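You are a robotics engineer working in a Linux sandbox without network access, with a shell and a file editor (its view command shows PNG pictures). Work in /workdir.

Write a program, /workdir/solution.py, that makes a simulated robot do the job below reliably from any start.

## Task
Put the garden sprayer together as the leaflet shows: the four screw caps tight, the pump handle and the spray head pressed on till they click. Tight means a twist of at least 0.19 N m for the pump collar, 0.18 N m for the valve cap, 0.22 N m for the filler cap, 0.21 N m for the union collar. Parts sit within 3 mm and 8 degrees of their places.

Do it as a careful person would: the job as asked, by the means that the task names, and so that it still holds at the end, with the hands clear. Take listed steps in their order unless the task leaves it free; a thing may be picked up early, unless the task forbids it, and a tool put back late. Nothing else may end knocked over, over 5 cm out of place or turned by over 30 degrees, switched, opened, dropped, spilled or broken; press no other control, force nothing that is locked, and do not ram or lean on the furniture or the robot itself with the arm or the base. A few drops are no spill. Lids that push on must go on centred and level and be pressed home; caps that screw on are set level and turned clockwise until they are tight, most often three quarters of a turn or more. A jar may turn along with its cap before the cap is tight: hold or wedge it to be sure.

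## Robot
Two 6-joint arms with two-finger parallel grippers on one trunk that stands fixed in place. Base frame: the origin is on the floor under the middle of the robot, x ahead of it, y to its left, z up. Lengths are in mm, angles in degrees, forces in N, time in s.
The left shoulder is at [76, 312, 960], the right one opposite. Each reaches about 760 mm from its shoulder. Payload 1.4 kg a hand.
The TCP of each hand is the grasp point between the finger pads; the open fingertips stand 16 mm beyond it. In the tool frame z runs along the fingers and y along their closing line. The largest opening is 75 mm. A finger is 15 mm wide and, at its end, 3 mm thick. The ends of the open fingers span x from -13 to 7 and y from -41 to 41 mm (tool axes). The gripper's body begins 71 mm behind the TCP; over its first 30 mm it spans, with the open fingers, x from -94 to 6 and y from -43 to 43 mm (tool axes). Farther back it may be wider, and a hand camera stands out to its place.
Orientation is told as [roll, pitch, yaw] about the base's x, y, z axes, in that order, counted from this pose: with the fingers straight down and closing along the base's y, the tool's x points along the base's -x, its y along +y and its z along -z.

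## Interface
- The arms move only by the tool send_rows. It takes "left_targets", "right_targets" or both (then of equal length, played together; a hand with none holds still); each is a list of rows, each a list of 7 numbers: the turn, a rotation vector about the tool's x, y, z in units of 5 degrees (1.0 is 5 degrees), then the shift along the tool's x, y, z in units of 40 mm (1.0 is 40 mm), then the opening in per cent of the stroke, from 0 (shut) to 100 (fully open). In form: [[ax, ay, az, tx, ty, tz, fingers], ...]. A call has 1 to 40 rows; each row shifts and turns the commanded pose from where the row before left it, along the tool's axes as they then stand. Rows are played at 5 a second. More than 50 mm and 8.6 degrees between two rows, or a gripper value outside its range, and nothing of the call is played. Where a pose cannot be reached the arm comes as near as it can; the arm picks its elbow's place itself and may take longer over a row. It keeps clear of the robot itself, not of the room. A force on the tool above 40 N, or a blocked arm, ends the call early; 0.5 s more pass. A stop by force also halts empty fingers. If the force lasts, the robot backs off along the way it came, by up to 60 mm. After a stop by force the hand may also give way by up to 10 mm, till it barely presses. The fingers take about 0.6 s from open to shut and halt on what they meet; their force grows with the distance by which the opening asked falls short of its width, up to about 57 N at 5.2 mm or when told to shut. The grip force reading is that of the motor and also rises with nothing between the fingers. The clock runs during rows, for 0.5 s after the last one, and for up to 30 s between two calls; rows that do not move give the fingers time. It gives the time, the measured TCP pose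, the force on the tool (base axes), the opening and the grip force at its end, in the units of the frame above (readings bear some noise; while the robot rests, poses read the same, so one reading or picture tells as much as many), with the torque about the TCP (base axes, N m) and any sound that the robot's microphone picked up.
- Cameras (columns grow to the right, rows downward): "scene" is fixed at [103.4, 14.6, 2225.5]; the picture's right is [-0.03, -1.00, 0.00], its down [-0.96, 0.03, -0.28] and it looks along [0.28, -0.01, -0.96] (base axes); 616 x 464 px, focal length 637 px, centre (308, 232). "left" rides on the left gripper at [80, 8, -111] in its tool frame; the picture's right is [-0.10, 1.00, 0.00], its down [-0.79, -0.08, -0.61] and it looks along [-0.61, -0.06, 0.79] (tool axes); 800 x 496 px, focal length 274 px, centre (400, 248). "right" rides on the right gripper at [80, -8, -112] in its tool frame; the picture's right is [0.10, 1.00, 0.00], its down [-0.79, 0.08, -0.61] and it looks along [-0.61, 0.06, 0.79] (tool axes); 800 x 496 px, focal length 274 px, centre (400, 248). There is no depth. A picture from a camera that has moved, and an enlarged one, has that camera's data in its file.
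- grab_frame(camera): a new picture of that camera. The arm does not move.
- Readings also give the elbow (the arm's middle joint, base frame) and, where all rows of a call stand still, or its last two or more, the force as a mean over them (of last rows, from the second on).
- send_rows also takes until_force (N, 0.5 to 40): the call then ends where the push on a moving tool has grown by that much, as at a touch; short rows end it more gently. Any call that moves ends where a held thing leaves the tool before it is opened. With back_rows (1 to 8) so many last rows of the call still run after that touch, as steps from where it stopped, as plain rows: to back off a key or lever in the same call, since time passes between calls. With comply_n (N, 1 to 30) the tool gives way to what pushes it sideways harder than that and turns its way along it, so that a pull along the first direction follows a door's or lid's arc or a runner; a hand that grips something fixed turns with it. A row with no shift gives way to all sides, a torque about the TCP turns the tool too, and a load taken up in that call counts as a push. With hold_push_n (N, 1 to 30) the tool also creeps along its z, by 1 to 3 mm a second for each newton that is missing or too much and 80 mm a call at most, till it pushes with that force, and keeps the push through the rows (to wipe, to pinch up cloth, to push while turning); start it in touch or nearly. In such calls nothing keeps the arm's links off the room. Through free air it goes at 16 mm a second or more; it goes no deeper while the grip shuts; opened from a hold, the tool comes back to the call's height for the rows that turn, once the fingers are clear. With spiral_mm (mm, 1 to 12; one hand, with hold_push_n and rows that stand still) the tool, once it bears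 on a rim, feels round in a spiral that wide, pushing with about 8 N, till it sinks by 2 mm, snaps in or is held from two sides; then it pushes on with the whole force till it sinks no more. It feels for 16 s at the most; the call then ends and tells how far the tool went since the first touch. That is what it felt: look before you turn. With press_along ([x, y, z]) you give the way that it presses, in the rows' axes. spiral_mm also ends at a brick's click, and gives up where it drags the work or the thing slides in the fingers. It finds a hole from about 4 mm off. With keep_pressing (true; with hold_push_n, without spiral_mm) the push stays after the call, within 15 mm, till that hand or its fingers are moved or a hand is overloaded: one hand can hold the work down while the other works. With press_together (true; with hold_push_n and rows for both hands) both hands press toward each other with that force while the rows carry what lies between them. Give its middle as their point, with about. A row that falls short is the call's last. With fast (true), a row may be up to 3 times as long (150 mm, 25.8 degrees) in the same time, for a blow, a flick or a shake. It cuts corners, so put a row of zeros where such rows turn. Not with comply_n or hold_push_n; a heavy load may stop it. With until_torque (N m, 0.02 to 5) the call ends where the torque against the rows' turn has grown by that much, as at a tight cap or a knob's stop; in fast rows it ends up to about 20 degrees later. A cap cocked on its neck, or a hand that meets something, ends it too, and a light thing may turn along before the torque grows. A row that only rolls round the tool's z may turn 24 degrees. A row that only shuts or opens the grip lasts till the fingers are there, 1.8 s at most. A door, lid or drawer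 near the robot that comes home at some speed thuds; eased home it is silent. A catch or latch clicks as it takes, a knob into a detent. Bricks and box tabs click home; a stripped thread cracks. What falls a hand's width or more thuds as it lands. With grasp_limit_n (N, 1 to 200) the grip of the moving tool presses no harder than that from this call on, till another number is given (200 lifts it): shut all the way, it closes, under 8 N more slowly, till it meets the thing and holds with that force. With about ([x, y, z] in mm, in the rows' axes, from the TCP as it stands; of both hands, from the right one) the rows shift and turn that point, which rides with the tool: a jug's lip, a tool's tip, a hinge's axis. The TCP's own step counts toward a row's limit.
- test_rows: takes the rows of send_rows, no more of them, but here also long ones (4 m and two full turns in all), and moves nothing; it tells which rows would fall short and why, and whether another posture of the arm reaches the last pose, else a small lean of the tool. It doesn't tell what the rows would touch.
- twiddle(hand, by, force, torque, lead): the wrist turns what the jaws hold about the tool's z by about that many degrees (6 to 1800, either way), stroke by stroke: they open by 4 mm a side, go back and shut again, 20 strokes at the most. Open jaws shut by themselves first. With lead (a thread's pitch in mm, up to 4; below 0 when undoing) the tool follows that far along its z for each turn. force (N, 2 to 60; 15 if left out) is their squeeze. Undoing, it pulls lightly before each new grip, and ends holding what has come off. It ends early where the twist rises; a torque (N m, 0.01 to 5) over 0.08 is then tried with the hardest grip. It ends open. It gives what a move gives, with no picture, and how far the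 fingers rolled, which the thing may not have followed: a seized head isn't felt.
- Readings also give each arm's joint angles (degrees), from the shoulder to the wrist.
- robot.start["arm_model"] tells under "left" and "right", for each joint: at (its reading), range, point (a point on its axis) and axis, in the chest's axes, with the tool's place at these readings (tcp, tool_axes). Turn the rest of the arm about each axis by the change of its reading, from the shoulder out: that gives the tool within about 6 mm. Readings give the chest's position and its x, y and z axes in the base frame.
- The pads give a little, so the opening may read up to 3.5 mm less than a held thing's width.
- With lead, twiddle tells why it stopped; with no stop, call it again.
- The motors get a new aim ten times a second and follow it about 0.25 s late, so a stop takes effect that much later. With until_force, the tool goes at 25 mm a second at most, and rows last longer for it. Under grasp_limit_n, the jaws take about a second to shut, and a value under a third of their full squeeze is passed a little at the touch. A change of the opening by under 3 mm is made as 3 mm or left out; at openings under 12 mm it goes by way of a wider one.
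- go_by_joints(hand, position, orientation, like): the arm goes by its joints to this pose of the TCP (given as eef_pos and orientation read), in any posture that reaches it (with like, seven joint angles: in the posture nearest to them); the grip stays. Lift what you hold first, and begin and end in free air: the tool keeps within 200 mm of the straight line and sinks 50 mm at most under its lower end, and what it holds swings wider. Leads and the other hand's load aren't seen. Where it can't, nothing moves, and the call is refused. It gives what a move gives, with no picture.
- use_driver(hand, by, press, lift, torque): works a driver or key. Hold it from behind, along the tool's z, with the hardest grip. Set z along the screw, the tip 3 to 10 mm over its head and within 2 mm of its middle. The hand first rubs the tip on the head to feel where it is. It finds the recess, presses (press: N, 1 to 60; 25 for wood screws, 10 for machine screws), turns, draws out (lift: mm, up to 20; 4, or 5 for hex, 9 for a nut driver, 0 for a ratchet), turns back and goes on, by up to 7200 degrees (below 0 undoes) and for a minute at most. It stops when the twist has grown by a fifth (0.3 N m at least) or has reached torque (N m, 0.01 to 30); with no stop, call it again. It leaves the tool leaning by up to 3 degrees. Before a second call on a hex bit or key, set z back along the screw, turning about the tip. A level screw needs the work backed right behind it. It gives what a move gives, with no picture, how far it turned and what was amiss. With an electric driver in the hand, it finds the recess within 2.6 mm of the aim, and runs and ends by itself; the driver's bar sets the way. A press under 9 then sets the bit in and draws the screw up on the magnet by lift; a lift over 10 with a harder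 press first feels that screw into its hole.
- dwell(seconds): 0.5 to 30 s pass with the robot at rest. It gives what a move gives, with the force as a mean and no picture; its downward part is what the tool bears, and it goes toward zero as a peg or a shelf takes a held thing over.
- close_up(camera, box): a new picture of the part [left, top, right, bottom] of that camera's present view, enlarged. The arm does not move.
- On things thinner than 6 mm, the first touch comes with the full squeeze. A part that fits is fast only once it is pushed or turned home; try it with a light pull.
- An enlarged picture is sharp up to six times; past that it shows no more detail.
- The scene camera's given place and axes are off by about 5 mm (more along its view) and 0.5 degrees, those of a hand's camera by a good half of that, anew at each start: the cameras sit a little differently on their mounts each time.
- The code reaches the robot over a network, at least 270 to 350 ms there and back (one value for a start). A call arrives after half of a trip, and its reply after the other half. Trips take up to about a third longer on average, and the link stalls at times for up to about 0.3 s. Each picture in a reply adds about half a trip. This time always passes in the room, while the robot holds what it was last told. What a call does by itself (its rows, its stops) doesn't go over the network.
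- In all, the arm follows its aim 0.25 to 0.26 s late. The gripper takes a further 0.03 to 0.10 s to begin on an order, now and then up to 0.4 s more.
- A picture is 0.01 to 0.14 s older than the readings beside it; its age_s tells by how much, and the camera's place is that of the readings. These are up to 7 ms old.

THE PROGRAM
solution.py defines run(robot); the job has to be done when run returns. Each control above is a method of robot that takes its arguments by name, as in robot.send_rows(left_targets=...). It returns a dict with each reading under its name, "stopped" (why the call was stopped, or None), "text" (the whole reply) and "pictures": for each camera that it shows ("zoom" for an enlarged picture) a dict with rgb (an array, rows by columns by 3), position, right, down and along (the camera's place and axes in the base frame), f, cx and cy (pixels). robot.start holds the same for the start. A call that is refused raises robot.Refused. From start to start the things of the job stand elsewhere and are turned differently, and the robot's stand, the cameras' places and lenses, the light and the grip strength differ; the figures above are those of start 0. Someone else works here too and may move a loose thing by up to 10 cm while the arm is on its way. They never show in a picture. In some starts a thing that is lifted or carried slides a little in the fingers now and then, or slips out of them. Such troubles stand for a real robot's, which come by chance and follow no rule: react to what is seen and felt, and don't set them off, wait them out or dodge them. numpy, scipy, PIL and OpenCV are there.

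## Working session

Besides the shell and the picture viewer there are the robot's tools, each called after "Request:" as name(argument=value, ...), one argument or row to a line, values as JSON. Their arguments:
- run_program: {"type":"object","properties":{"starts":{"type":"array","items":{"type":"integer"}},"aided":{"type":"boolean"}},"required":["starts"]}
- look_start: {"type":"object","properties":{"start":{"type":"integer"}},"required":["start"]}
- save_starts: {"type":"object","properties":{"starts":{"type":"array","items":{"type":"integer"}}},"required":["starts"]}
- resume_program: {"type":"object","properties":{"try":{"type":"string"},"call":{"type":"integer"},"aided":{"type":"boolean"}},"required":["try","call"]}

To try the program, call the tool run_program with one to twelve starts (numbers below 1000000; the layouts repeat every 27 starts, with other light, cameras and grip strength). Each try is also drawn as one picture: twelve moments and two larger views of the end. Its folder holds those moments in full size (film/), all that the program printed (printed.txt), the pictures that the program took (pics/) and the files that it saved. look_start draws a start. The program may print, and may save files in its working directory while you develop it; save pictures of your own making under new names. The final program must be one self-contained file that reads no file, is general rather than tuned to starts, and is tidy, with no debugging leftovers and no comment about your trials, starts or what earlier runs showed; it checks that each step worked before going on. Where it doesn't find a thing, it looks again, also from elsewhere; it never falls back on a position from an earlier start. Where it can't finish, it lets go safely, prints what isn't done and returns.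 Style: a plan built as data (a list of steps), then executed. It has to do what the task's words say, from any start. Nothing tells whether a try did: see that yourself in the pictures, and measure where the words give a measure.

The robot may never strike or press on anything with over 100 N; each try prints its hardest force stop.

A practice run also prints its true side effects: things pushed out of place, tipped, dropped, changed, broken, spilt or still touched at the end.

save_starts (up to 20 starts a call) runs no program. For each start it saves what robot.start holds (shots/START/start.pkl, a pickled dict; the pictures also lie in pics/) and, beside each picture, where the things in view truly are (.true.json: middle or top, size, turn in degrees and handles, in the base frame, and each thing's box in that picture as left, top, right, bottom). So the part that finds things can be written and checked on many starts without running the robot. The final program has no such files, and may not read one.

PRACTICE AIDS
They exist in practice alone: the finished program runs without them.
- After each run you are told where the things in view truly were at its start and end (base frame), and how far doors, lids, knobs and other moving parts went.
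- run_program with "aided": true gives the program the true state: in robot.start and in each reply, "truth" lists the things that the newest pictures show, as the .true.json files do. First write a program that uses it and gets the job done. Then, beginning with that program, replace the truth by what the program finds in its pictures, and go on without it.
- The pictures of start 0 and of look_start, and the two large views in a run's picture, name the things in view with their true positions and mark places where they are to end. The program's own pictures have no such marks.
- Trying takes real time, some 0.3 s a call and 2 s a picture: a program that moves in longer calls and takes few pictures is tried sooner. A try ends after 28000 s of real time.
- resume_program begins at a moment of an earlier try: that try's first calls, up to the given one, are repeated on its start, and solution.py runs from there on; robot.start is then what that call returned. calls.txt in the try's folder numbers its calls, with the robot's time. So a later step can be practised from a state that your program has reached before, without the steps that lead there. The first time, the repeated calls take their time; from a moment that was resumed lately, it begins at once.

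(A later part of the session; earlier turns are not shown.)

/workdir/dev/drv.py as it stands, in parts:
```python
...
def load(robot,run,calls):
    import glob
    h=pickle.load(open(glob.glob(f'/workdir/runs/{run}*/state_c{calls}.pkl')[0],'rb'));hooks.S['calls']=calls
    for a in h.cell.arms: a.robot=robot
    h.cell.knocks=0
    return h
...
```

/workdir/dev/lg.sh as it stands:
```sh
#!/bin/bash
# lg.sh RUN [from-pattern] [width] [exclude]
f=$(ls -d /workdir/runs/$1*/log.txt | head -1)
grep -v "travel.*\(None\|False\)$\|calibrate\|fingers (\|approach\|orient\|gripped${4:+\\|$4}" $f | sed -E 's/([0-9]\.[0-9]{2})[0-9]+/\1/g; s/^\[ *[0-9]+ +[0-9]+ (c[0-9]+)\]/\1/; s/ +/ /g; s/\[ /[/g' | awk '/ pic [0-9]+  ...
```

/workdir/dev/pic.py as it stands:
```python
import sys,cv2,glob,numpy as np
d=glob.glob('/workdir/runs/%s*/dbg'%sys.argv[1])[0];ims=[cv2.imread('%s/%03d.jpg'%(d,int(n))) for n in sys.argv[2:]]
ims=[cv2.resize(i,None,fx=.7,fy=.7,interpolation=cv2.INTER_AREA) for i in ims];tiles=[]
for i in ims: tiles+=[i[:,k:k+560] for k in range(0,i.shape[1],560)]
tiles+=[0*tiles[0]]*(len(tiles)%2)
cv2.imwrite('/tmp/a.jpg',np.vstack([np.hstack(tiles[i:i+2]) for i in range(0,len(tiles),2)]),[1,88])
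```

```bash
cd /workdir; dev/lg.sh 031_start115 "STEP 12" 190 | head -90
```

```text
c565 STEP 12 screw the valve cap tight
c565 screw valve cap left (1.0, 15.9, 60, 14.0, 8, 19.0) 70.0 [-30.56 49.32 63.39 7.95 27.21 -14.12]
c573 look valve cap (0.88, 94) [-0.4 0. 0.34] 0.24 nudge (0.45, 0.17) #172
c575 look valve cap (0.0, 0) [0. 0. 0.] 0.0 nudge (1.17, 0.26) #173
c576 at grasp [-0.62 -0.09 -0.75 -0.12 -0.17 0.16]
c578 stroke 69.11 False 0.1 [-4.9 0.4 -1.2]
c581 cap (0.95, 45) [1.12 0.1 853.09] 1.81 #174
c583 stroke 68.66 False 0.08 [-3.1 0.3 0. ]
c586 stroke 68.85 False 0.1 [-5.1 1.1 1.9]
c589 stroke 68.6 False 0.08 [-3.3 0.8 1. ]
c592 cap (1.0, 43) [0.95 -0.06 851.43] 1.64 #175
c594 stroke 68.89 False 0.1 [-4.6 1. 0.2]
c597 stroke 68.59 False 0.1 [-5.6 1.4 0.1]
c600 stroke 68.61 False 0.08 [-3.5 0.2 -0.6]
c603 cap (1.0, 45) [1.11 0.29 849.71] 2.12 #176
c605 AIM LOST [0.11 1.06 -1.59 6.09 -3.81 1.14]
c605 stroke 68.36 True 0.1 [-4.6 0.6 -0.5]
c607 TROUBLE screw the valve cap tight : the fingers don't hold the valve cap
c609 STEP 11 fit the valve cap
c612 inspect valve cap [42. 76. 879.1]
c618 finding valve cap [43.18 75.87 861.44] 1.05 [26.59 0.45 0.79 37.34] True #178
c618 STEP 12 screw the valve cap tight
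c618 screw valve cap left (1.0, 15.9, 60, 14.0, 8, 19.0) 70.0 [-30.68 49.86 63.3 7.95 27.71 -14.31]
c624 look valve cap (0.90, 71) [0.67 -0.14 0.81] 0.16 nudge (0.77, 0.18) #181
c626 look valve cap (0.0, 0) [0. 0. 0.] 0.0 nudge (0.63, 0.26) #182
c626 at grasp [-0.1 0.13 -0.84 -0.18 0.45 -0.02]
c628 stroke 68.7 False 0.11 [-2.7 -0.2 -0.1]
c631 cap (0.96, 58) [0.82 0.42 848.49] 0.92 #183
c633 stroke 68.79 False 0.06 [-4. 0.9 0.9]
c636 stroke 68.85 False 0.13 [-5.2 2.5 1. ]
c639 stroke 68.87 False 0.1 [-6.2 1.8 0.9]
c642 cap (0.92, 56) [0.89 0.55 846.72] 0.79 #184
c644 stroke 68.54 False 0.07 [-5.3 2.5 1. ]
c647 stroke 68.72 False 0.06 [-4.8 1.5 1. ]
c650 AIM LOST [0.1 1.11 -1.84 6.65 -2.82 0.88]
c650 stroke 68.49 True 0.12 [-4.3 1.6 0.1]
c653 cap (0.82, 35) [0.25 0.37 845.2 ] 0.97 #185
c654 TROUBLE screw the valve cap tight : the fingers don't hold the valve cap
c656 STEP 11 fit the valve cap
c659 inspect valve cap [42. 76. 879.1]
c665 finding valve cap [42.97 75.48 857.39] 1.11 [18.16 0.42 0.64 39.44] True #187
c665 STEP 12 screw the valve cap tight
c665 screw valve cap left (1.0, 15.9, 60, 14.0, 8, 19.0) 70.0 [-30.64 50.37 63.44 7.29 27.61 -14.2 ]
c671 look valve cap (0.92, 68) [0.43 -0.08 0.98] 0.19 nudge (0.93, 0.24) #190
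c674 look valve cap (0.0, 0) [0. 0. 0.] 0.0 nudge (0.52, 0.27) #191
c674 at grasp [-0.03 0.83 -0.66 -0.12 0.06 0.14]
c676 stroke 69.03 False 0.08 [-4.3 0.3 0.3]
c679 cap (0.98, 58) [-0.43 1.04 843.85] 0.6 #192
c681 TEXT stopped in row 11 (left hand): the torque grew by the amount asked; the commanded pose is now the measured one
c681 stroke 52.18 True -0.48 [2.1 0.9 2.1]
c682 AIM LOST [0.11 1.3 -2.16 6.95 -5.05 2.65]
c682 more 62.31 0.48 [-3.6 -3.5 -0.2]
c683 TEXT heard: thud
c685 cap (0.05, 76) [0.06 0.02 842.45] 1.17 #193
c687 measure valve cap (0.18, 65) [1.74 -0.5 837.4 ] 7.53 -0.49 #194
c689 measure valve cap (0.46, 15) [-12.99 -0.89 831.23] 1.75 -0.08 #195
c689 TROUBLE screw the valve cap tight : the valve cap isn't seen on its neck
c691 STEP 11 fit the valve cap
c694 inspect valve cap [42. 76. 879.1]
c700 sweep [30. 141. 762.] 1.13 #197
c703 sweep [-36. 51. 837.2] 0.61 #198
c706 sweep [78. 0. 785.] 0.39 #199
c709 sweep [87. 21. 762.] 0.19 #200
c712 sweep [24. -21. 837.2] 0.12 #201
c716 finding valve cap [32.21 39.41 856.71] 1.55 [43.01 0.34 0.72 50.89] False #202
c716 valve cap left (1.0, 15.9, 70, 18.0, 8, 14.0) 1.33 28 [-28.9 47.57 79.97 -21.77 4.39 1.07]
c720 look valve cap (0.0, 0) [-0.05 0.23 -0.04] 0.04 nudge (2.97, 0.42) #204
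c720 TROUBLE fit the valve cap : the valve cap isn't where it was
c720 STEP 11 fit the valve cap
c721 inspect valve cap [33. 39. 847.48]
c727 finding valve cap [32.73 39.4 856.31] 1.04 [17.47 0.33 0.67 20.86] True #206
c727 valve cap left (1.0, 15.9, 70, 18.0, 8, 14.0) 1.33 28 [-28.91 47.64 79.36 -20.71 4.45 1.22]
c730 look valve cap (0.0, 0) [-0.05 0.23 -0.04] 0.04 nudge (1.12, 0.21) #208
c732 look valve cap (0.0, 0) [0. 0. 0.] 0.0 nudge (1.84, 0.22) #209
c732 at grasp [0.97 -0.35 0.11 -0.08 -0.12 0.03]
c740 TROUBLE fit the valve cap : the left arm doesn't get where it should
c743 TEXT stopped in row 26 (left hand): the arm was blocked (hand on something outside); the commanded pose is now the measured one
c744 travel left 2 27 [177.29 59.03] stopped in row 26 (left hand): the arm was blocked (hand on something outside); the commanded pose is now the measured one
c746 TEXT stopped in row 16 (left hand): the force on the tool passed its limit at 46 N (the readings are from after the stop); the commanded pose is now the measured one
c747 travel left 2 18 [164.61 49.95] stopped in row 16 (left hand): the force on the tool passed its limit at 46 N (the readings are from after the stop); the commanded pose is now the measu
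c749 TEXT stopped in row 8 (left hand): the force on the tool passed its limit at 44 N (the readings are from after the stop); the commanded pose is now the measured one
c750 travel left 1 12 [162.59 47.22] stopped in row 8 (left hand): the force on the tool passed its limit at 44 N (the readings are from after the stop); the commanded pose is now the measur
c752 TEXT stopped in row 9 (left hand): the force on the tool passed its limit at 53 N (the readings are from after the stop); the commanded pose is now the measured one
c753 travel left 1 12 [160.26 45.82] stopped in row 9 (left hand): the force on the tool passed its limit at 53 N (the readings are from after the stop); the commanded pose is now the measur
c755 END
```

```bash
cd /workdir; dev/lg.sh 031_start120 "STEP 3" 230 | head -60
```

```text
c270 STEP 3 fit the dip tube
c270 dip tube right (1.0, 11, 42, 99.0, 8, 9.5) 0.56 60 [-7.73 39.08 71.8 26.22 -0.76 5.96]
c274 look dip tube (0.59, 81) [0.19 0.34 -0.34] 0.31 nudge (1.18, 0.49) #86
c277 look dip tube (0.72, 84) [0.48 -0.13 -0.08] 0.16 nudge (1.26, 0.48) #87
c278 at grasp [-0.21 1.07 -0.67 0.27 0.24 0.09]
c286 sight (0.64, 212) None off [-2.18 -2.55 867.88] guide None lean [1.5 0.28] F [4.4 0.3 1.3] hand [66.6 -2.46 79.91] #90
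c288 sight (0.55, 209) None off [-2.23 -2.49 867.98] guide None lean [1.56 0.32] F [4.4 0.3 1.3] hand [66.65 -2.48 79.86] #91
c290 sight (0.53, 209) None off [-2.22 -2.46 868.1 ] guide None lean [1.56 0.36] F [4.4 0.3 1.3] hand [66.62 -2.53 79.87] #92
c290 TROUBLE fit the dip tube : the dip tube isn't seen in the hand
c298 STEP 3 fit the dip tube #94
c300 inspect dip tube [-162. -252. 777.]
c306 finding dip tube [-162.51 -252.55 771.42] 85.79 [8.34 0.31 0.44 32.11] True #96
c306 dip tube right (1.0, 11, 42, 99.0, 8, 9.5) 0.98 28 [-54.32 55.02 78.27 68.91 39.39 60.47]
c309 look dip tube (0.93, 123) [0.06 0.99 1.69] 0.07 nudge (1.87, 0.22) #98
c312 look dip tube (0.90, 121) [0.11 -0.09 0.2 ] 0.16 nudge (2.57, 0.30) #99
c312 at grasp [-0.66 0.42 -1.12 0.04 -0.25 0.1 ]
c321 sight (0.65, 197) None off [-0.37 -1.21 869.54] guide None lean [0.56 0.97] F [-1.3 -0.3 1.4] hand [67.09 -0.62 80.67] #102
c323 sight (0.54, 200) None off [-0.5 -1.13 869.38] guide None lean [0.61 0.97] F [-1.3 -0.3 1.4] hand [67.16 -0.65 80.54] #103
c325 sight (0.69, 200) None off [-0.3 -1.22 869.18] guide None lean [0.63 1.01] F [-1.3 -0.3 1.4] hand [67.06 -0.76 80.65] #104
c325 TROUBLE fit the dip tube : the dip tube isn't seen in the hand
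c334 STEP 3 fit the dip tube #106
c336 inspect dip tube [-162. -252. 777.]
c342 finding dip tube [-162.12 -250.62 776.76] 87.01 [4.87 0.15 0.46 34.93] True #108
c342 dip tube right (1.0, 11, 42, 99.0, 8, 9.5) 0.74 28 [-54.83 53.24 81.24 66.71 41.08 60.95]
c345 look dip tube (0.86, 122) [1.8 -2.2 -0.92] 0.52 nudge (1.49, 0.23) #110
c347 look dip tube (0.81, 120) [-0.32 0.46 -0.64] 0.14 nudge (2.41, 0.29) #111
c348 at grasp [0.61 -0.53 0.13 -0.03 0.08 -0.1 ]
c357 sight (0.61, 207) None off [1.7 -1.7 869.41] guide None lean [1.08 2.38] F [2.7 0.1 0.7] hand [64.76 -2.56 83.99] #114
c359 sight (0.62, 209) None off [1.75 -1.64 869.53] guide None lean [1.09 2.41] F [2.7 0.1 0.7] hand [64.74 -2.6 83.99] #115
c361 sight (0.59, 209) None off [1.78 -1.57 869.63] guide None lean [1.07 2.4 ] F [2.7 0.1 0.7] hand [64.75 -2.59 84. ] #116
c361 TROUBLE fit the dip tube : the dip tube isn't seen in the hand
c369 STEP 3 fit the dip tube #118
c371 inspect dip tube [-162. -252. 777.]
c377 finding dip tube [-160.41 -253.13 770.7 ] 85.99 [28.89 0.4 0.71 32.91] True #120
c377 dip tube right (1.0, 11, 60, 97.0, 11, 10.0) 0.71 28 [-49.15 42.98 88.13 57.53 25.26 71.07]
c380 look dip tube (0.95, 120) [-0.08 1.16 0.89] 0.36 nudge (1.67, 0.34) #122
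c382 look dip tube (0.98, 116) [0.25 -0.13 0.22] 0.17 nudge (1.51, 0.40) #123
c382 at grasp [-0.03 -0.85 0.53 0. -0.05 0.07]
c390 sight (0.73, 196) None off [-3.22 0.44 868.8 ] guide None lean [0.03 -1.76] F [-1.1 0.4 0.7] hand [85.31 0.29 58.33] #126
c396 sight (0.69, 206) None off [0.72 0.48 859.46] guide None lean [-0.26 0.23] F [0.7 -0.4 1.2] hand [85.38 0.28 58.21] #127
c399 sight (0.74, 199) None off [-0.24 -0.78 849.52] guide None lean [-0.42 0.39] F [-0.6 -0.5 1.7] hand [85.48 0.67 58.05] #128
c404 measure dip tube (0.68, 125) [0. -1.69 769.4 ] 0.97 21.27 #129
c406 measure dip tube (0.63, 125) [-0.13 -1.72 769.41] 1.1 21.26 #130
c406 TROUBLE fit the dip tube : the dip tube isn't seen on its neck
c406 STEP 3 fit the dip tube
c408 inspect dip tube [0. -76. 868.3]
c414 finding dip tube [0.1 -78.14 817.83] 3.17 [-0.14 -0.1 0.36 28.14] True #132
c414 sweep [-84. -126. 762.] 0.82
c417 sweep [90. -45. 762.] 0.48 #133
c420 sweep [90. -51. 762.] 0.16 #134
c423 finding head [3.26 -197.26 779.09] 29.72 [0.08 0.19 0.17 0. ] False #135
c423 finding dip tube [-105. -463.58 756.5 ] 86.0 [0. -0.52 0. 0. ] False
c423 inspect dip tube [0.53 -22.65 852.2 ]
c429 finding dip tube [0.87 -76.17 818.74] 0.49 [-0.07 -0.11 0.26 42.51] True #137
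c429 inspect dip tube [-65.04 -426.33 765. ]
c435 finding dip tube [0.87 -76.17 818.74] 0.49 [-0.07 -0.11 0.26 42.51] True #139
c435 inspect dip tube [135.65 -436.18 765. ]
c441 finding dip tube [0.87 -76.17 818.74] 0.49 [-0.07 -0.11 0.26 42.51] True #141
c441 sweep [-159. 294. 762.] 1.24
c444 sweep [126. 315. 762.] 1.03 #142
```

```bash
cd /workdir; dev/lg.sh 031_start115 "STEP 8" 230 | sed -n '1,/STEP 9/p' | head -50;  dev/lg.sh 031_start116 "STEP 8" 230 | sed -n '1,/STEP 9/p' | head -50; dev/lg.sh 031_start111 "STEP 15" 230 | sed -n '1,/STEP 16/p' | head -50
```

```text
c339 STEP 8 fit the bush
c339 bush left (1.0, 18.9, 50, 20.5, 8, 5.5) 0.55 28 [-10.75 17.78 140.97 -31.62 4.73 -0.67]
c343 look bush (0.85, 160) [-0.48 -0.07 1.83] 0.15 nudge (1.52, 0.19) #112
c346 look bush (0.74, 173) [0.93 -0.33 -0.74] 0.15 nudge (2.02, 0.16) #113
c347 at grasp [0.19 -0.08 -0.18 0.06 0.18 0.02]
c355 sight (0.68, 153) (0.95, 106) off [0.48 1.06 933.28] guide [0.71 -0.4 ] lean [-0.24 0.27] F [0.1 -1.6 0.9] hand [17.23 -0.2 20.41] #116
c359 sight (0.72, 150) (0.92, 108) off [1.08 -0.2 928.79] guide [0.75 -0.35] lean [-0.06 -0.45] F [4.2 -1.9 1.9] hand [17.38 -0.19 20.42] #117
c360 AIM LOST [-0.07 -0.64 0.39 -6.49 0.23 0.03]
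c362 sight (0.74, 175) None off [0.45 -0.09 917.07] guide None lean [-0.22 -0.56] F [5.4 -3.3 0.2] hand [17.5 -0.36 20.34] #118
c367 AIM LOST [-0.02 0.38 -0.77 -6.32 -0.7 -0.18]
c369 sight (0.22, 159) None off [6.19 -4.29 873.68] guide None lean [2.14 4.43] F [2.4 -2.1 6.2] hand [16.74 -0.28 22.02] #119
c371 sight (0.25, 117) None off [3.45 -4.84 869.37] guide None lean [8.94 9.78] F [2.4 -2.1 6.2] hand [23.87 -1.76 23.19] #120
c373 sight (0.41, 65) None off [2.16 -0.26 857.44] guide None lean [-7.84 3.3 ] F [2.4 -2.1 6.2] hand [35.36 1.43 27.89] #121
c373 TROUBLE fit the bush : the bush isn't seen in the hand
c382 STEP 8 fit the bush #123
c384 inspect bush [-159. 213. 772.39]
c390 finding bush [-157.38 209.65 777.84] 9.64 [-3.47 -0.18 0.57 46.02] True #125
c390 sweep [-243. 279. 750.] 0.75
c393 sweep [-63. 273. 762.] 0.36 #126
c396 sweep [-213. 111. 762.] 0.23 #127
c399 finding bush [-164.72 212.58 781.45] 88.49 [53.71 0.32 0.81 54.6 ] True #128
c399 bush left (1.0, 18.9, 90, 19.0, 8, 5.0) 0.61 28 [-19.64 46.75 68.81 61.87 1.71 5.42]
c402 look bush (0.80, 154) [-0.92 0.53 1.64] 0.4 nudge (0.85, 0.11) #130
c404 look bush (0.78, 157) [0.05 0.11 -0.24] 0.31 nudge (0.75, 0.08) #131
c404 at grasp [-0.44 -0.34 0.77 -0.02 0.46 0.01]
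c412 sight (0.63, 100) (0.96, 98) off [4.11 1.27 936.21] guide [0.21 0.58] lean [0.39 -0.82] F [0.2 0.1 0.3] hand [17.9 -0.72 9.6 ] #134
c416 sight (0.66, 102) (0.93, 102) off [0.16 0.72 927.51] guide [0.19 0.3 ] lean [-1.32 0.11] F [-1.1 2.5 1.1] hand [17.82 -0.27 9.3 ] #135
c421 sight (0.68, 111) (0.97, 102) off [0.03 0.25 925.86] guide [0.12 0.34] lean [0.05 0.27] F [-2.4 2.9 0.7] hand [17.79 -0.35 9.37] #136
c424 sight (0.68, 111) None off [0.11 0.23 920.96] guide None lean [-0.52 -0.3 ] F [-1.8 0.8 1.5] hand [17.89 -0.12 9.21] #137
c429 sight (0.92, 54) None off [1.38 -2.91 872.17] guide None lean [1.82 1. ] F [-2.2 2.9 3.1] hand [18.12 -0.48 9.01] #138
c429 blocked at 873.0
c432 sight (0.94, 56) None off [1.18 -0.43 867.13] guide None lean [0.52 0.77] F [2.7 -2.3 -1.9] hand [17.36 -0.44 9.95] #139
c437 measure bush (0.93, 95) [1.39 -0.07 865.27] 0.59 10.66 #140
c437 STEP 9 fit the filler cap
c352 STEP 8 fit the bush
c352 bush left (1.0, 18.9, 42, 20.5, 8, 6.0) 0.61 28 [-29.67 40.98 87.44 8.7 -19.78 24.68]
c356 look bush (1.0, 128) [-0.76 -0.72 -0.21] 0.13 nudge (1.69, 0.20) #113
c359 look bush (1.0, 136) [0.05 -0.98 -0.14] 0.11 nudge (2.62, 0.26) #114
c360 at grasp [-0.3 -0.44 -0.24 -0.05 0.06 -0.06]
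c368 sight (0.77, 150) (0.95, 104) off [-1.04 -0.33 935.28] guide [-0.03 -0.17] lean [-0.57 0.25] F [-4.1 3.8 -1.4] hand [13.9 -0.09 23.12] #117
c374 sight (0.86, 161) (1.0, 99) off [-0.76 -0.07 927.18] guide [-0.12 -0.29] lean [0.25 -0.38] F [4.9 -3.8 1.8] hand [13.67 -0.17 23.38] #118
c375 AIM LOST [-0.17 -0.18 -0.36 -6.69 0.17 0.19]
c377 sight (0.78, 165) None off [0.65 -0.08 919.74] guide None lean [0.2 -0.11] F [4.1 -5. 0.9] hand [13.77 -0.15 23.27] #119
c384 sight (0.46, 176) None off [3.97 -5.55 876.47] guide None lean [1.64 1.81] F [1.7 -3.6 2.8] hand [13.41 -0.08 23.87] #120
c386 sight (0.71, 175) None off [4.32 -7.96 877.58] guide None lean [1.24 1.44] F [1.7 -3.6 2.8] hand [12.86 -0.3 24.95] #121
c386 blocked at 873.0
c389 sight (0.74, 170) None off [4.38 -9.56 876.55] guide None lean [3.62 3.44] F [1.8 -3. 1.1] hand [12.58 -0.18 24.86] #122
c389 blocked at 873.0
c396 sight (0.74, 173) (0.95, 89) off [-1.24 2.05 923.38] guide [-0.31 0.58] lean [2.69 2.53] F [3.6 -5. 1.1] hand [11.85 0.08 25.15] #123
c396 TROUBLE fit the bush : the left arm can't reach that far
c399 TEXT stopped in row 28 (left hand): the held thing left the tool; the commanded pose is now the measured one
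c400 STEP 8 fit the bush
c403 inspect bush [-96. 207. 772.39]
c409 finding bush [-92.83 210.3 806.61] 8.53 [-3.3 -0.46 0.32 35.24] True #125
c409 sweep [-180. 255. 762.] 0.82
c412 sweep [-27. 297. 762.] 0.38 #126
c415 sweep [6. 150. 762.] 0.14 #127
c418 sweep [-27. 297. 762.] 0.14 #128
c421 sweep [-228. 192. 750.] 0.12 #129
c424 finding bush [-92.17 211.94 770.87] 0.24 [59.4 0.47 0.81 40.54] True #130
c424 bush right (1.0, 18.9, 42, 20.5, 8, 6.0) 0.52 28 [47.93 39.14 92.35 4.48 -0.84 5.4 ]
c428 look bush (0.85, 162) [0.44 -0.67 0.38] 0.16 nudge (2.72, 0.53) #132
c431 look bush (0.96, 139) [-0.02 0.71 -0.3 ] 0.06 nudge (4.18, 0.64) #133
c433 at grasp [0.13 0.63 0.74 -0.05 -0.06 0.21]
c441 sight (0.80, 157) (0.98, 108) off [-3.83 0.92 935.3 ] guide [-0.17 0.29] lean [0.54 -0.2 ] F [-2.9 -1.4 -1. ] hand [15.46 0.11 22.65] #136
c447 sight (0.79, 169) (0.93, 101) off [-0.52 0.37 927.76] guide [-0.25 0.4 ] lean [-0.04 -0.25] F [0.3 -0.2 1.1] hand [15.42 0.17 22.69] #137
c450 sight (0.82, 172) None off [-0.64 0.17 918.55] guide None lean [-0.02 -0.08] F [0.1 -0.5 0.9] hand [15.49 0.05 22.61] #138
c455 sight (0.98, 131) None off [1.02 0.45 866.91] guide None lean [-0.47 0.52] F [0.1 -0.3 1.4] hand [15.62 0.21 22.42] #139
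c460 measure bush (0.98, 162) [1.23 0.41 865.1 ] 0.38 -169.55 #140
c460 STEP 9 fit the filler cap
c674 STEP 15 fit the pump collar
c674 pump collar left (1.0, 28.85, 28, 30.8, 8, 19.0) 0.51 28 [2.8 17.9 116.1 12.42 -0.57 1.64]
c679 look pump collar (0.91, 147) [-0.33 -0.38 0.66] 0.15 nudge (1.62, 0.30) #186
c681 look pump collar (0.90, 161) [0.29 -0.09 -0.06] 0.23 nudge (1.51, 0.40) #187
c681 at grasp [-0.82 -0.55 0.27 -0.44 -0.1 -0.11]
c689 sight (0.64, 190) (0.70, 64) off [7.16 -5.28 944.55] guide [-1.35 1.52] lean [0.4 1.65] F [3.5 -1.6 0.9] hand [13.76 0.15 36.49] #190
c691 sight (0.63, 189) (0.79, 62) off [5.92 -5.42 945.67] guide [-1.81 0.55] lean [0.33 1.59] F [3.5 -1.6 0.9] hand [13.81 0.17 36.4 ] #191
c693 sight (0.60, 194) (0.76, 63) off [5.62 -5.67 945.76] guide [-2.1 0.37] lean [0.32 1.64] F [3.5 -1.6 0.9] hand [13.81 0.18 36.42] #192
c693 TROUBLE fit the pump collar : the pump collar isn't seen in the hand
c701 STEP 15 fit the pump collar #194
c703 inspect pump collar [-162. 231. 777.]
c709 finding pump collar [-161.2 230.11 784.4 ] 0.66 [61.3 0.41 0.79 43.01] True #196
c709 pump collar left (1.0, 28.85, 28, 30.8, 8, 19.0) 0.71 28 [-4.27 -4.28 139.57 27.3 -24.59 61.96]
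c712 look pump collar (0.92, 138) [-0.07 -0.39 0.53] 0.68 nudge (1.35, 0.14) #198
c714 look pump collar (0.92, 135) [0.05 0.68 -0.23] 0.29 nudge (0.79, 0.14) #199
c714 at grasp [-0.11 1.14 0.09 -0.31 -0.19 0.12]
c722 sight (0.86, 197) (0.97, 49) off [-0.51 -3.15 935.21] guide [-0.84 1.08] lean [0.14 -0.66] F [3. -3.8 0.4] hand [13.25 -0.33 34.45] #202
c728 sight (0.88, 206) (1.0, 38) off [-0.61 0.85 928.33] guide [-0.93 1.15] lean [-0.07 0.02] F [1.9 -1.6 1.1] hand [13.1 -0.35 34.64] #203
c733 sight (0.88, 267) None off [-1.09 1.14 881.19] guide None lean [-0.1 -0. ] F [0.6 0.9 1.2] hand [13.28 -0.41 34.56] #204
c736 sight (0.93, 244) None off [0.34 0.56 868.56] guide None lean [-0.13 0.26] F [0.5 0. 0.5] hand [13.08 -0.25 34.83] #205
c741 measure pump collar (0.91, 274) [0.36 0.16 852.89] 0.28 110.19 #206
c741 STEP 16 screw the pump collar tight
```

```bash
cd /workdir; python dev/pic.py 031_start120 90 102 129; cp /tmp/a.jpg /tmp/b.jpg;  python dev/pic.py 031_start111 190 202
```

```text
(no output)
```

View /tmp/b.jpg

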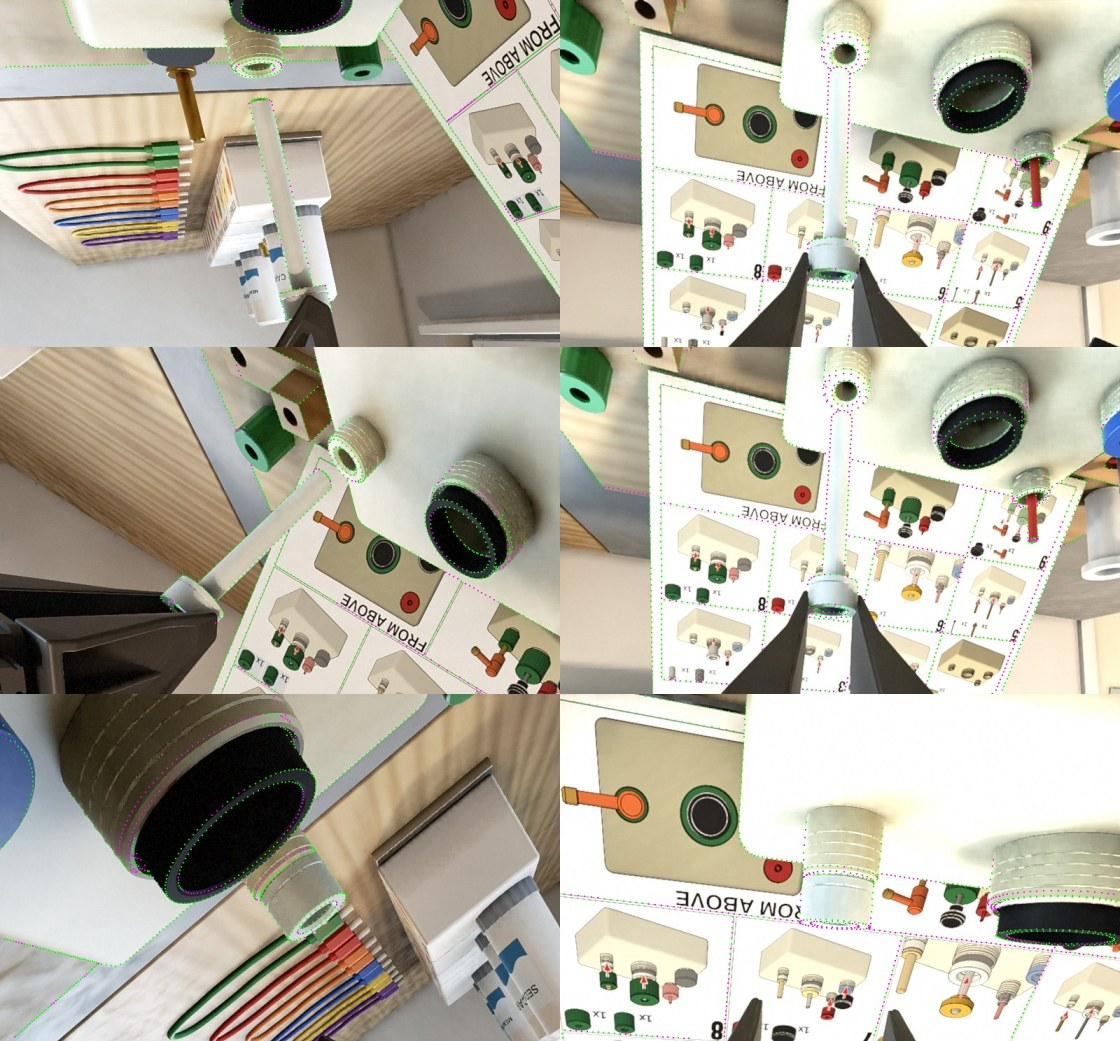

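View /tmp/a.jpg

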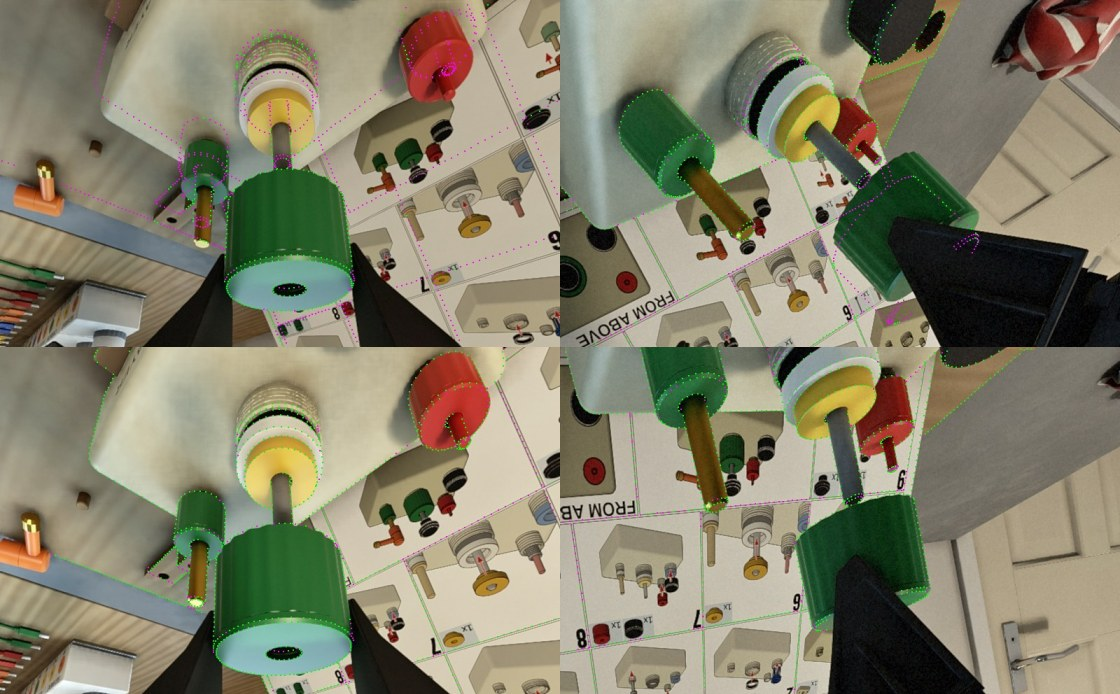

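```bash
cd /workdir; grep "c68[2-9]\]" runs/031_start111/log.txt | cut -c1-250; echo; for r in runs/031*; do echo $r; grep -h " orient" $r/log.txt | sed -E 's/[(),]//g' | awk '{s=$6;n=$7;d=$8;a=$9; if($4!="orient"){s=$7;n=$8;d=$9;a=$10}; if($3=="orient"){s=$5;n=$6;d=$7;a=$8}; printf "%.2f/%.0f ", s,d} END{print ""}' | cut -c1-900; done
```

```text
[1675 256 c682]   gripped 57.1 of 57.7
[1681 256 c684] travel left 2 33 [2.76 0.53] False
[1683 257 c685]   orient left (0.8290398126463701, 427) (5.917165290907379, 1.3691060504569994) tank (0.9714285714285714, 35) (0.8888888888888888, 9)
[1683 257 c685]   pic 188 
[1689 259 c686] travel right 1 13 [1.69 0.37] False
[1690 259 c687]   orient right (0.7478991596638656, 476) (1.324666521870361, 0.11849608504516361) tank (0.64, 25) (0.8333333333333334, 12)
[1690 259 c687]   pic 189 
[1694 261 c689]   pic 190 
[1694 261 c689]   sight (0.6473684210526316, 190) (0.703125, 64) off [  7.16  -5.28 944.55] guide [-1.35  1.52] lean [0.4  1.65] F [ 3.5 -1.6  0.9] hand [13.76  0.15 36.49]

runs/031_start109
0.72/2 0.44/9 0.77/1 0.63/3 0.79/1 0.61/2 0.56/1 0.75/1 0.58/1 0.68/2 0.42/11 0.76/1 0.72/1 0.76/1 0.82/1 0.70/0 0.64/0 0.74/1 0.76/1 0.63/1 0.78/1 0.74/1 0.71/1 0.85/1 0.85/0 0.82/1 0.79/2 0.81/1 0.76/2 0.77/1 0.60/2 0.90/3 0.76/1 0.71/1 0.61/1 0.75/0 0.75/1 0.79/1 0.78/1 0.73/1 0.56/1 0.74/1 0.76/1 0.56/1 0.75/1 0.70/1 0.79/1 0.75/0 0.75/0 0.74/2 0.78/1 0.72/1 0.86/3 0.80/1 0.72/1 0.75/4 0.74/1 0.70/0 0.63/1 0.86/1 0.80/1 0.81/0 0.71/2 0.76/1 0.80/1 0.69/1 0.67/1 0.71/1 0.72/1 0.74/1 0.61/1 0.74/0 0.79/1 0.65/1 0.71/1 0.79/1 0.79/1 0.69/1 0.71/1 0.77/1 0.79/1 0.72/2 0.73/1 0.73/1 0.78/0 0.72/1 0.72/0 0.76/0 0.80/1 0.65/1 0.68/1 0.76/1 0.81/1 0.74/1 0.69/1 0.77/1 0.78/1 0.70/1 0.73/1 0.71/1 0.73/1 0.69/2 0.71/1 0.74/1 0.80/0 0.73/1 0.85/1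 0.71/2 0.71/0 0.85/1 0.70/1 0.78/1 0.78/1 0.71/1 0.85/1 0.89/2 0.78/2 0.79/1 0.72/1 0.84/0 0.73/1 0.84/1 0.73/2 0.78/1 0.76/1 0.74/1 0.86/1 
runs/031_start111
0.42/11 0.80/1 0.70/2 0.76/1 0.67/1 0.76/1 0.74/2 0.76/2 0.69/1 0.77/1 0.74/1 0.74/1 0.58/1 0.89/2 0.72/1 0.83/1 0.77/1 0.78/1 0.79/1 0.82/1 0.80/1 0.84/2 0.84/1 0.77/1 0.73/1 0.67/2 0.82/1 0.85/1 0.78/1 0.78/1 0.75/1 0.98/1 0.73/0 0.80/1 0.73/1 0.68/1 0.81/2 0.82/0 0.69/1 0.84/1 0.86/0 0.67/2 0.69/1 0.84/1 0.75/1 0.80/1 0.83/1 0.77/1 0.76/1 0.83/1 0.68/2 0.76/1 0.78/1 0.76/0 0.85/1 0.82/1 0.74/1 0.82/1 0.80/1 0.77/1 0.73/1 0.80/0 0.77/1 0.79/2 0.78/1 0.73/1 0.73/1 0.83/1 0.84/1 0.84/2 0.68/2 0.76/1 0.87/1 0.86/1 0.85/1 0.72/1 0.76/1 0.82/1 0.75/1 0.83/6 0.75/1 0.78/1 0.81/0 0.81/1 0.75/1 0.83/1 0.77/1 0.74/1 0.86/1 0.77/1 0.77/2 0.77/0 0.75/1 0.87/2 0.78/1 0.84/1 0.79/1 0.79/1 0.80/1 0.76/1 0.81/1 
runs/031_start114
0.67/4 0.77/1 0.74/1 0.68/2 0.67/2 0.70/1 0.80/1 0.75/2 0.81/2 0.80/0 0.87/1 0.85/1 0.62/1 0.70/1 0.83/1 0.93/1 0.84/1 0.83/2 0.90/1 0.74/1 0.78/1 0.80/1 0.77/1 0.79/0 0.81/1 0.84/4 0.73/1 0.74/1 0.75/2 0.80/0 0.64/2 0.77/1 0.83/1 0.74/1 0.76/1 0.76/1 0.79/1 0.69/1 0.81/1 0.80/2 0.68/1 0.77/1 0.72/1 0.83/1 0.81/1 0.69/1 0.80/1 0.80/1 0.69/1 0.73/1 0.78/1 0.69/2 0.77/2 0.80/0 0.69/1 0.71/1 0.85/1 0.70/0 0.80/1 0.79/2 0.75/0 0.82/1 0.71/2 0.76/2 0.83/2 0.75/0 0.73/2 0.73/1 0.76/1 0.80/0 0.76/1 0.86/0 0.70/1 0.77/1 0.79/1 0.74/0 0.75/1 0.76/1 0.73/1 0.77/1 0.71/1 0.72/1 0.81/1 0.74/1 0.74/1 0.73/1 0.83/1 0.75/1 0.83/1 0.75/1 0.75/1 0.81/1 0.93/2 0.73/1 0.78/1 0.71/1 0.82/1 0.82/2 0.82/1 0.79/1 0.77/1 0.82/1 
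runs/031_start115
0.69/3 0.32/11 0.80/1 0.71/1 0.76/1 0.64/1 0.62/3 0.67/0 0.65/1 0.72/0 0.81/0 0.72/2 0.77/1 0.88/2 0.71/1 0.69/1 0.60/1 0.88/2 0.80/1 0.68/1 0.65/0 0.75/1 0.70/1 0.75/1 0.73/1 0.74/1 0.72/1 0.57/0 0.70/1 0.77/1 0.67/1 0.66/1 0.77/1 0.74/1 0.75/1 0.75/1 0.73/1 0.63/1 0.76/1 0.75/1 0.69/1 0.75/1 0.71/1 0.73/1 0.77/1 0.68/1 0.68/1 0.74/1 0.69/1 0.70/1 0.78/1 0.78/1 0.59/1 0.73/0 0.81/1 0.68/1 0.80/0 0.74/0 0.91/1 0.74/2 0.71/1 0.74/1 0.75/2 0.61/1 0.71/1 0.72/1 0.61/1 0.74/1 0.79/1 0.76/1 0.76/0 0.71/1 0.67/1 0.75/1 0.79/1 0.67/0 0.67/1 0.73/1 0.78/1 0.29/12 0.37/15 0.31/22 0.14/16 0.35/9 0.22/5 0.21/7 0.21/17 0.29/18 0.11/9 0.18/17 
runs/031_start116
0.90/2 0.71/2 0.74/2 0.77/1 0.77/0 0.82/1 0.76/1 0.75/2 0.61/1 0.75/2 0.87/2 0.88/1 0.93/1 0.79/2 0.67/1 0.75/1 0.90/1 0.74/1 0.71/1 0.67/2 0.78/0 0.69/1 0.83/2 0.80/1 0.71/2 0.85/2 0.80/1 0.75/1 0.80/1 0.80/1 0.74/1 0.72/1 0.82/1 0.73/1 0.80/1 0.83/1 0.78/1 0.69/1 0.77/1 0.72/2 0.85/1 0.82/1 0.80/1 0.78/1 0.76/2 0.74/1 0.73/1 0.79/1 0.75/2 0.83/1 0.80/0 0.87/1 0.96/1 0.83/1 0.93/2 0.80/1 0.82/2 0.83/1 0.76/1 0.84/1 0.81/1 0.75/1 0.70/1 0.87/1 0.73/0 0.78/1 0.70/1 0.89/1 0.85/2 0.83/1 0.70/2 0.66/2 0.83/1 0.74/1 0.79/1 0.69/2 0.84/0 0.78/1 0.74/3 0.69/2 0.85/0 0.82/2 0.85/1 0.76/1 0.79/1 0.84/1 0.92/2 0.82/1 0.80/1 0.74/1 0.83/1 0.93/1 0.81/2 0.77/1 0.77/1 0.83/1 0.96/3 0.88/1 0.77/1 0.77/2 0.85/1 
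runs/031_start117
0.74/3 0.69/2 0.73/2 0.75/1 0.79/1 0.59/1 0.76/1 0.69/1 0.71/1 0.71/0 0.78/1 0.85/1 0.64/1 0.84/1 0.82/1 0.81/1 0.77/1 0.94/1 0.77/1 0.71/0 0.72/0 0.80/1 0.77/0 0.76/1 0.65/2 0.75/1 0.75/2 0.76/1 0.70/1 0.68/2 0.77/1 0.70/1 0.69/2 0.81/2 0.78/1 0.78/1 0.80/1 0.76/1 0.81/4 0.82/2 0.72/1 0.88/6 0.78/1 0.77/1 0.80/2 0.81/1 0.84/1 0.85/2 0.77/1 0.74/1 0.73/4 0.82/1 0.75/1 0.78/2 0.81/1 0.70/2 0.72/1 0.84/1 0.76/3 0.81/0 0.72/1 0.68/2 0.83/1 0.76/1 0.84/0 0.78/1 0.77/0 0.83/2 0.89/3 0.83/1 0.74/1 0.72/2 0.84/1 0.89/2 0.79/2 0.79/1 0.77/1 0.84/1 0.88/3 0.85/2 0.78/1 0.77/1 0.84/1 
runs/031_start119
0.64/4 0.71/2 0.77/1 0.71/1 0.85/2 0.69/1 0.68/1 0.55/1 0.63/1 0.56/3 0.73/1 0.70/2 0.70/1 0.83/1 0.69/1 0.70/1 0.71/0 0.70/2 0.77/1 0.73/1 0.74/1 0.70/1 0.77/1 0.63/1 0.75/1 0.79/0 0.67/1 0.76/1 0.82/0 0.71/1 0.81/1 0.80/1 0.73/2 0.75/0 0.80/1 0.70/1 0.64/1 0.76/1 0.73/1 0.77/2 0.78/1 0.71/1 0.70/2 0.76/0 0.74/1 0.83/1 0.83/1 0.73/1 0.90/2 0.84/0 0.71/1 0.79/0 0.82/1 0.73/1 0.70/2 0.78/1 0.64/1 0.76/1 0.81/1 0.77/1 0.75/1 0.76/1 0.84/0 0.69/1 0.68/1 0.80/1 0.91/1 0.86/0 0.75/0 0.70/1 0.80/1 0.70/1 0.68/0 0.67/1 0.83/1 0.79/1 0.83/1 0.75/2 0.73/1 0.79/1 0.84/1 0.87/1 0.68/2 0.70/3 0.85/1 
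runs/031_start120
0.76/2 0.27/14 0.73/1 0.76/1 0.71/1 0.71/1 0.59/2 0.62/2 0.65/1 0.63/1 0.32/7 0.62/1 0.67/1 0.70/2 0.74/2 0.77/1 0.55/1 0.60/0 0.71/1 0.73/1 0.86/1 0.84/1 0.56/2 0.64/1 0.60/1 0.73/2 0.72/2 0.64/0 0.79/0 0.70/2 0.62/1 0.82/1 0.79/1 0.79/1 0.96/2 0.50/4 0.66/1 0.32/5 0.75/1 0.62/1 0.65/1 0.68/1 0.51/2 0.75/0 0.74/1 0.78/0 0.76/2 0.38/2 0.62/1 0.74/1 0.72/1 0.69/2 0.69/1 0.67/2 0.29/12 0.64/1 0.69/1 0.68/1 0.53/1 0.69/1 0.90/2 0.43/3 0.77/1 0.81/1 0.70/1 0.74/1 0.92/1 0.50/2 0.76/1 0.75/1 0.67/1 0.72/2 0.90/1 0.68/1 0.71/0 0.88/1 0.44/1 0.70/2 0.59/1 0.60/1 0.66/1 0.68/1 0.60/1 0.76/1 0.65/0 0.59/1 0.45/8 0.44/4 1.00/0 0.76/1 0.73/1 0.91/0 0.94/2 0.61/0 0.74/1 0.72/1 0.48/2 0.75/1 0.52/2 0.76/1 0.71/1 0.79/1 0.86/0 0.70/1 0.73/1 0.63/0 0.69/1 0.62/1 0.28/2 0.39/1 0.72/2 0.76/0 0.70/0 0.77/1 0.65/0 0.71/1 0.65/1 0.73/1 0.65/1 0.62/1 0.74/1 0.78/1 0.82/0 0.80/1 0.46/1 0.26/9 0.75/1 0.68/0 0.
```

```bash
cd /workdir; cat src/e_calib.py; python dev/pic.py 031_start111 188 189
```

```text
from d_fit import *

# --------------------------------------------------------------------------------------
# Where an arm truly is. The bench's frame has the base's axes and its origin under the tank.
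# --------------------------------------------------------------------------------------


def twist_between(A, B):
    """The twist that takes pose A to B, as a shift of its origin and a turn."""
    return np.concatenate([B[..., :3, 3] - A[..., :3, 3],
                           rotvec(B[..., :3, :3] @ np.swapaxes(A[..., :3, :3], -1, -2))], -1)


def about_origin(point):
    """Turns a shift of the point and a turn about it into a twist."""
    change = np.eye(6)
    change[:3, 3:] = np.cross(point, np.eye(3)).T
    return change


class Calibration:
    """An arm's joint offsets, its place at the bench and its camera's place on the hand.

    They are learnt from the pictures in which the bench has been found.
    """

    SPREAD = np.array([0.8, 0.8, 1.0, 4.0, 2.0, 2.0] + [16.0, 14.0, 8.0] + [2.0, 2.0, 3.5] + [0.3] * 3)
    SCATTER = np.array([0.6] * 3 + [np.radians(0.12)] * 3)

    def __init__(self, chain, mount, bench):
        self.chain, self.given_mount, self.bench = chain, mount, np.asarray(bench, float)
        self.values, self.spread = np.zeros(15), np.diag(self.SPREAD ** 2)
        self.sights, self.mount_sights = [], []

    def mount(self, values=None):
        values = self.values if values is None else values
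        return self.given_mount @ pose(values[9:12], rot(np.radians(values[12:])))

    def true_tool(self, angles, values=None):
        values = self.values if values is None else values
        return shifted(self.chain.tool(angles + values[:6]), values[6:9] - self.bench)

    def camera(self, angles, values=None):
        return self.true_tool(angles, values) @ self.mount(values)

    def postures(self, tools):
        """The angles that the motors read at true tool poses, and the slack that is left."""
        angles, spare = self.chain.solve(shifted(tools, self.bench - self.values[6:9]))
        angles = angles - self.values[:6]
        limits = self.chain.limits
        room = np.minimum(angles - limits[:, 0], limits[:, 1] - angles).min(axis=1)
        return angles, np.minimum(room, spare)

    def linearised(self, place):
        now = place(self.values)
        return now, np.stack([twist_between(now, place(self.values + 0.01 * way)) / 0.01
                              for way in np.eye(15)], -1)

    def doubt(self, angles):
        """The ways in which the camera may be off at a posture."""
        now, slopes = self.linearised(lambda values: self.camera(angles, values))
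        spread = slopes @ self.spread @ slopes.T + np.diag(self.SCATTER ** 2)
        return about_origin(now[:3, 3]) @ np.linalg.cholesky(spread)

    def learn(self, angles, camera, knowledge):
        """Takes in a camera's pose, known by the given inverse covariance."""
        knowledge = np.linalg.solve(np.eye(6) + knowledge * self.SCATTER ** 2, knowledge)
        self.sights.append((angles, camera, knowledge))
        self.update()

    def learn_mount(self, mount, knowledge):
        self.mount_sights.append((mount, knowledge))
        self.update()

    def update(self):
        for _ in range(3):
            normal, pull = np.diag(self.SPREAD ** -2.0), -self.values / self.SPREAD ** 2
            terms = [(*self.linearised(self.mount), *sight) for sight in self.mount_sights]
            if self.sights:
                angles, cameras, knowledge = (np.array(column) for column in zip(*self.sights))
                terms += zip(*self.linearised(lambda v: self.camera(angles, v)), cameras, knowledge)
            for now, slopes, seen, knowledge in terms:
                miss = twist_between(now, seen)
                knowledge = knowledge / (1 + max(0.0, miss @ knowledge @ miss - 15) / 30)
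                normal += slopes.T @ knowledge @ slopes
                pull += slopes.T @ knowledge @ miss
            self.spread = np.linalg.inv(normal)
            self.values = self.values + self.spread @ pull
```

View /tmp/a.jpg

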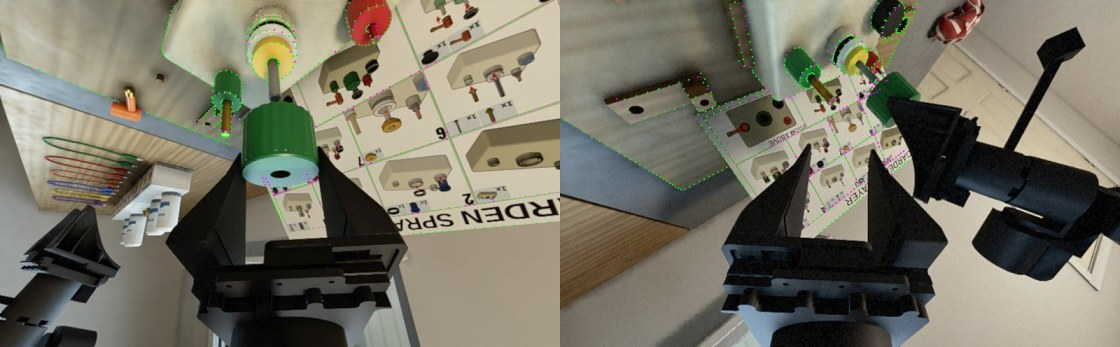

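```bash
cd /workdir/runs/031_start111; sed -n '682,692p' calls.txt | cut -c1-150; ls pics | tail -3; python - <<'E'
import json,glob,numpy as np
fs=sorted(glob.glob('pics/*.json'))
print(len(fs),fs[5:8])
for f in fs:
    j=json.load(open(f))
    n=f.split('/')[-1]
    try:k=int(n.split('_')[0])
    except: continue
    if 683<=k<=694: print(n,{a:(np.round(b,2).tolist() if not isinstance(b,str) else b) for a,b in j.items() if a in('position','along','age_s','camera')})
E
```

```text
682 1647.2 s send_rows
683 1649.2 s send_rows
684 1657.0 s send_rows
685 1657.4 s grab_frame
686 1663.8 s send_rows
687 1664.2 s grab_frame
688 1665.1 s close_up
689 1665.6 s close_up
690 1668.2 s close_up
691 1668.7 s close_up
692 1671.4 s close_up
996_zoom.png
999_zoom.json
999_zoom.png
393 ['pics/012_zoom.json', 'pics/014_zoom.json', 'pics/019_zoom.json']
684_right.json {'position': [458.7, -197.3, 980.6], 'along': [-0.06, 0.92, -0.4], 'age_s': 0.04}
685_zoom.json {'position': [458.7, -197.3, 980.6], 'along': [-0.06, 0.92, -0.4], 'age_s': 0.03}
688_zoom.json {'position': [457.6, -182.3, 934.3], 'along': [-0.05, 0.92, -0.38], 'age_s': 0.04}
692_zoom.json {'position': [259.9, 167.4, 954.1], 'along': [0.74, -0.59, 0.32], 'age_s': 0.04}
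693_zoom.json {'position': [457.7, -183.7, 935.4], 'along': [-0.06, 0.92, -0.39], 'age_s': 0.02}
```

```bash
cd /workdir/runs/031_start111; cat pics/684_right.json | tr -d '\n ' | cut -c1-600; echo; ls pics | sed 's/_.*//' | sort -n | uniq | tail -1; python - <<'E'
import json,glob,numpy as np
fs=sorted(glob.glob('pics/*.json'),key=lambda f:int(f.split('/')[-1].split('_')[0]))
for i,f in enumerate(fs):
    j=json.load(open(f))
    if 268<i<292: print(i,f,np.round(j['position'],1),np.round(j['along'],3),j.get('age_s'),j.get('time_s'))
E
head -689 calls.txt | grep -c "close_up\|grab"
```

```text
{"position":[458.7,-197.3,980.6],"right":[-0.9908,-0.101,-0.0902],"down":[-0.1227,0.3874,0.9137],"along":[-0.0573,0.9163,-0.3962],"f":274.0,"cx":400.0,"cy":248.0,"age_s":0.042}

1025
269 pics/654_right.json [ 341.9 -126.2 1020. ] [ 0.761  0.523 -0.384] 0.038 None
270 pics/656_left.json [ 115.4  -46.8 1073.8] [ 0.967  0.226 -0.116] 0.042 None
271 pics/657_zoom.json [ 115.4  -46.8 1073.8] [ 0.967  0.225 -0.116] 0.027 None
272 pics/658_zoom.json [ 341.6 -126.3 1019.2] [ 0.761  0.522 -0.385] 0.036 None
273 pics/663_zoom.json [ 115.2  -46.8 1073.8] [ 0.967  0.225 -0.116] 0.029 None
274 pics/664_zoom.json [ 342.1 -127.5 1012. ] [ 0.76   0.526 -0.382] 0.042 None
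275 pics/667_zoom.json [ 115.3  -46.9 1073.8] [ 0.967  0.226 -0.116] 0.045 None
276 pics/668_zoom.json [ 342.  -127.7  973.7] [ 0.764  0.523 -0.378] 0.034 None
277 pics/671_zoom.json [ 115.3  -46.9 1073.9] [ 0.967  0.226 -0.116] 0.018 None
278 pics/672_zoom.json [ 342.8 -127.5  951.4] [ 0.76   0.526 -0.382] 0.021 None
279 pics/676_zoom.json [ 115.3  -47.  1073.9] [ 0.967  0.226 -0.116] 0.031 None
280 pics/677_zoom.json [ 330.8 -133.8  982.3] [ 0.758  0.527 -0.385] 0.034 None
281 pics/682_left.json [260.4 167.5 954.3] [ 0.743 -0.591  0.315] 0.035 None
282 pics/684_right.json [ 458.7 -197.3  980.6] [-0.057  0.916 -0.396] 0.042 None
283 pics/685_zoom.json [ 458.7 -197.3  980.6] [-0.057  0.916 -0.396] 0.033 None
284 pics/688_zoom.json [ 457.6 -182.3  934.3] [-0.052  0.925 -0.376] 0.04 None
285 pics/692_zoom.json [259.9 167.4 954.1] [ 0.742 -0.591  0.315] 0.041 None
286 pics/693_zoom.json [ 457.7 -183.7  935.4] [-0.06   0.919 -0.389] 0.017 None
287 pics/703_zoom.json [260.1 167.  954.5] [ 0.742 -0.591  0.317] 0.015 None
288 pics/704_zoom.json [ 459.  -185.1  933.7] [-0.059  0.92  -0.387] 0.034 None
289 pics/715_zoom.json [260.5 166.7 954.7] [ 0.741 -0.591  0.319] 0.024 None
290 pics/716_zoom.json [ 459.7 -184.2  931. ] [-0.06   0.919 -0.389] 0.036 None
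291 pics/726_zoom.json [260.6 166.5 954.8] [ 0.74  -0.591  0.32 ] 0.037 None
299
```

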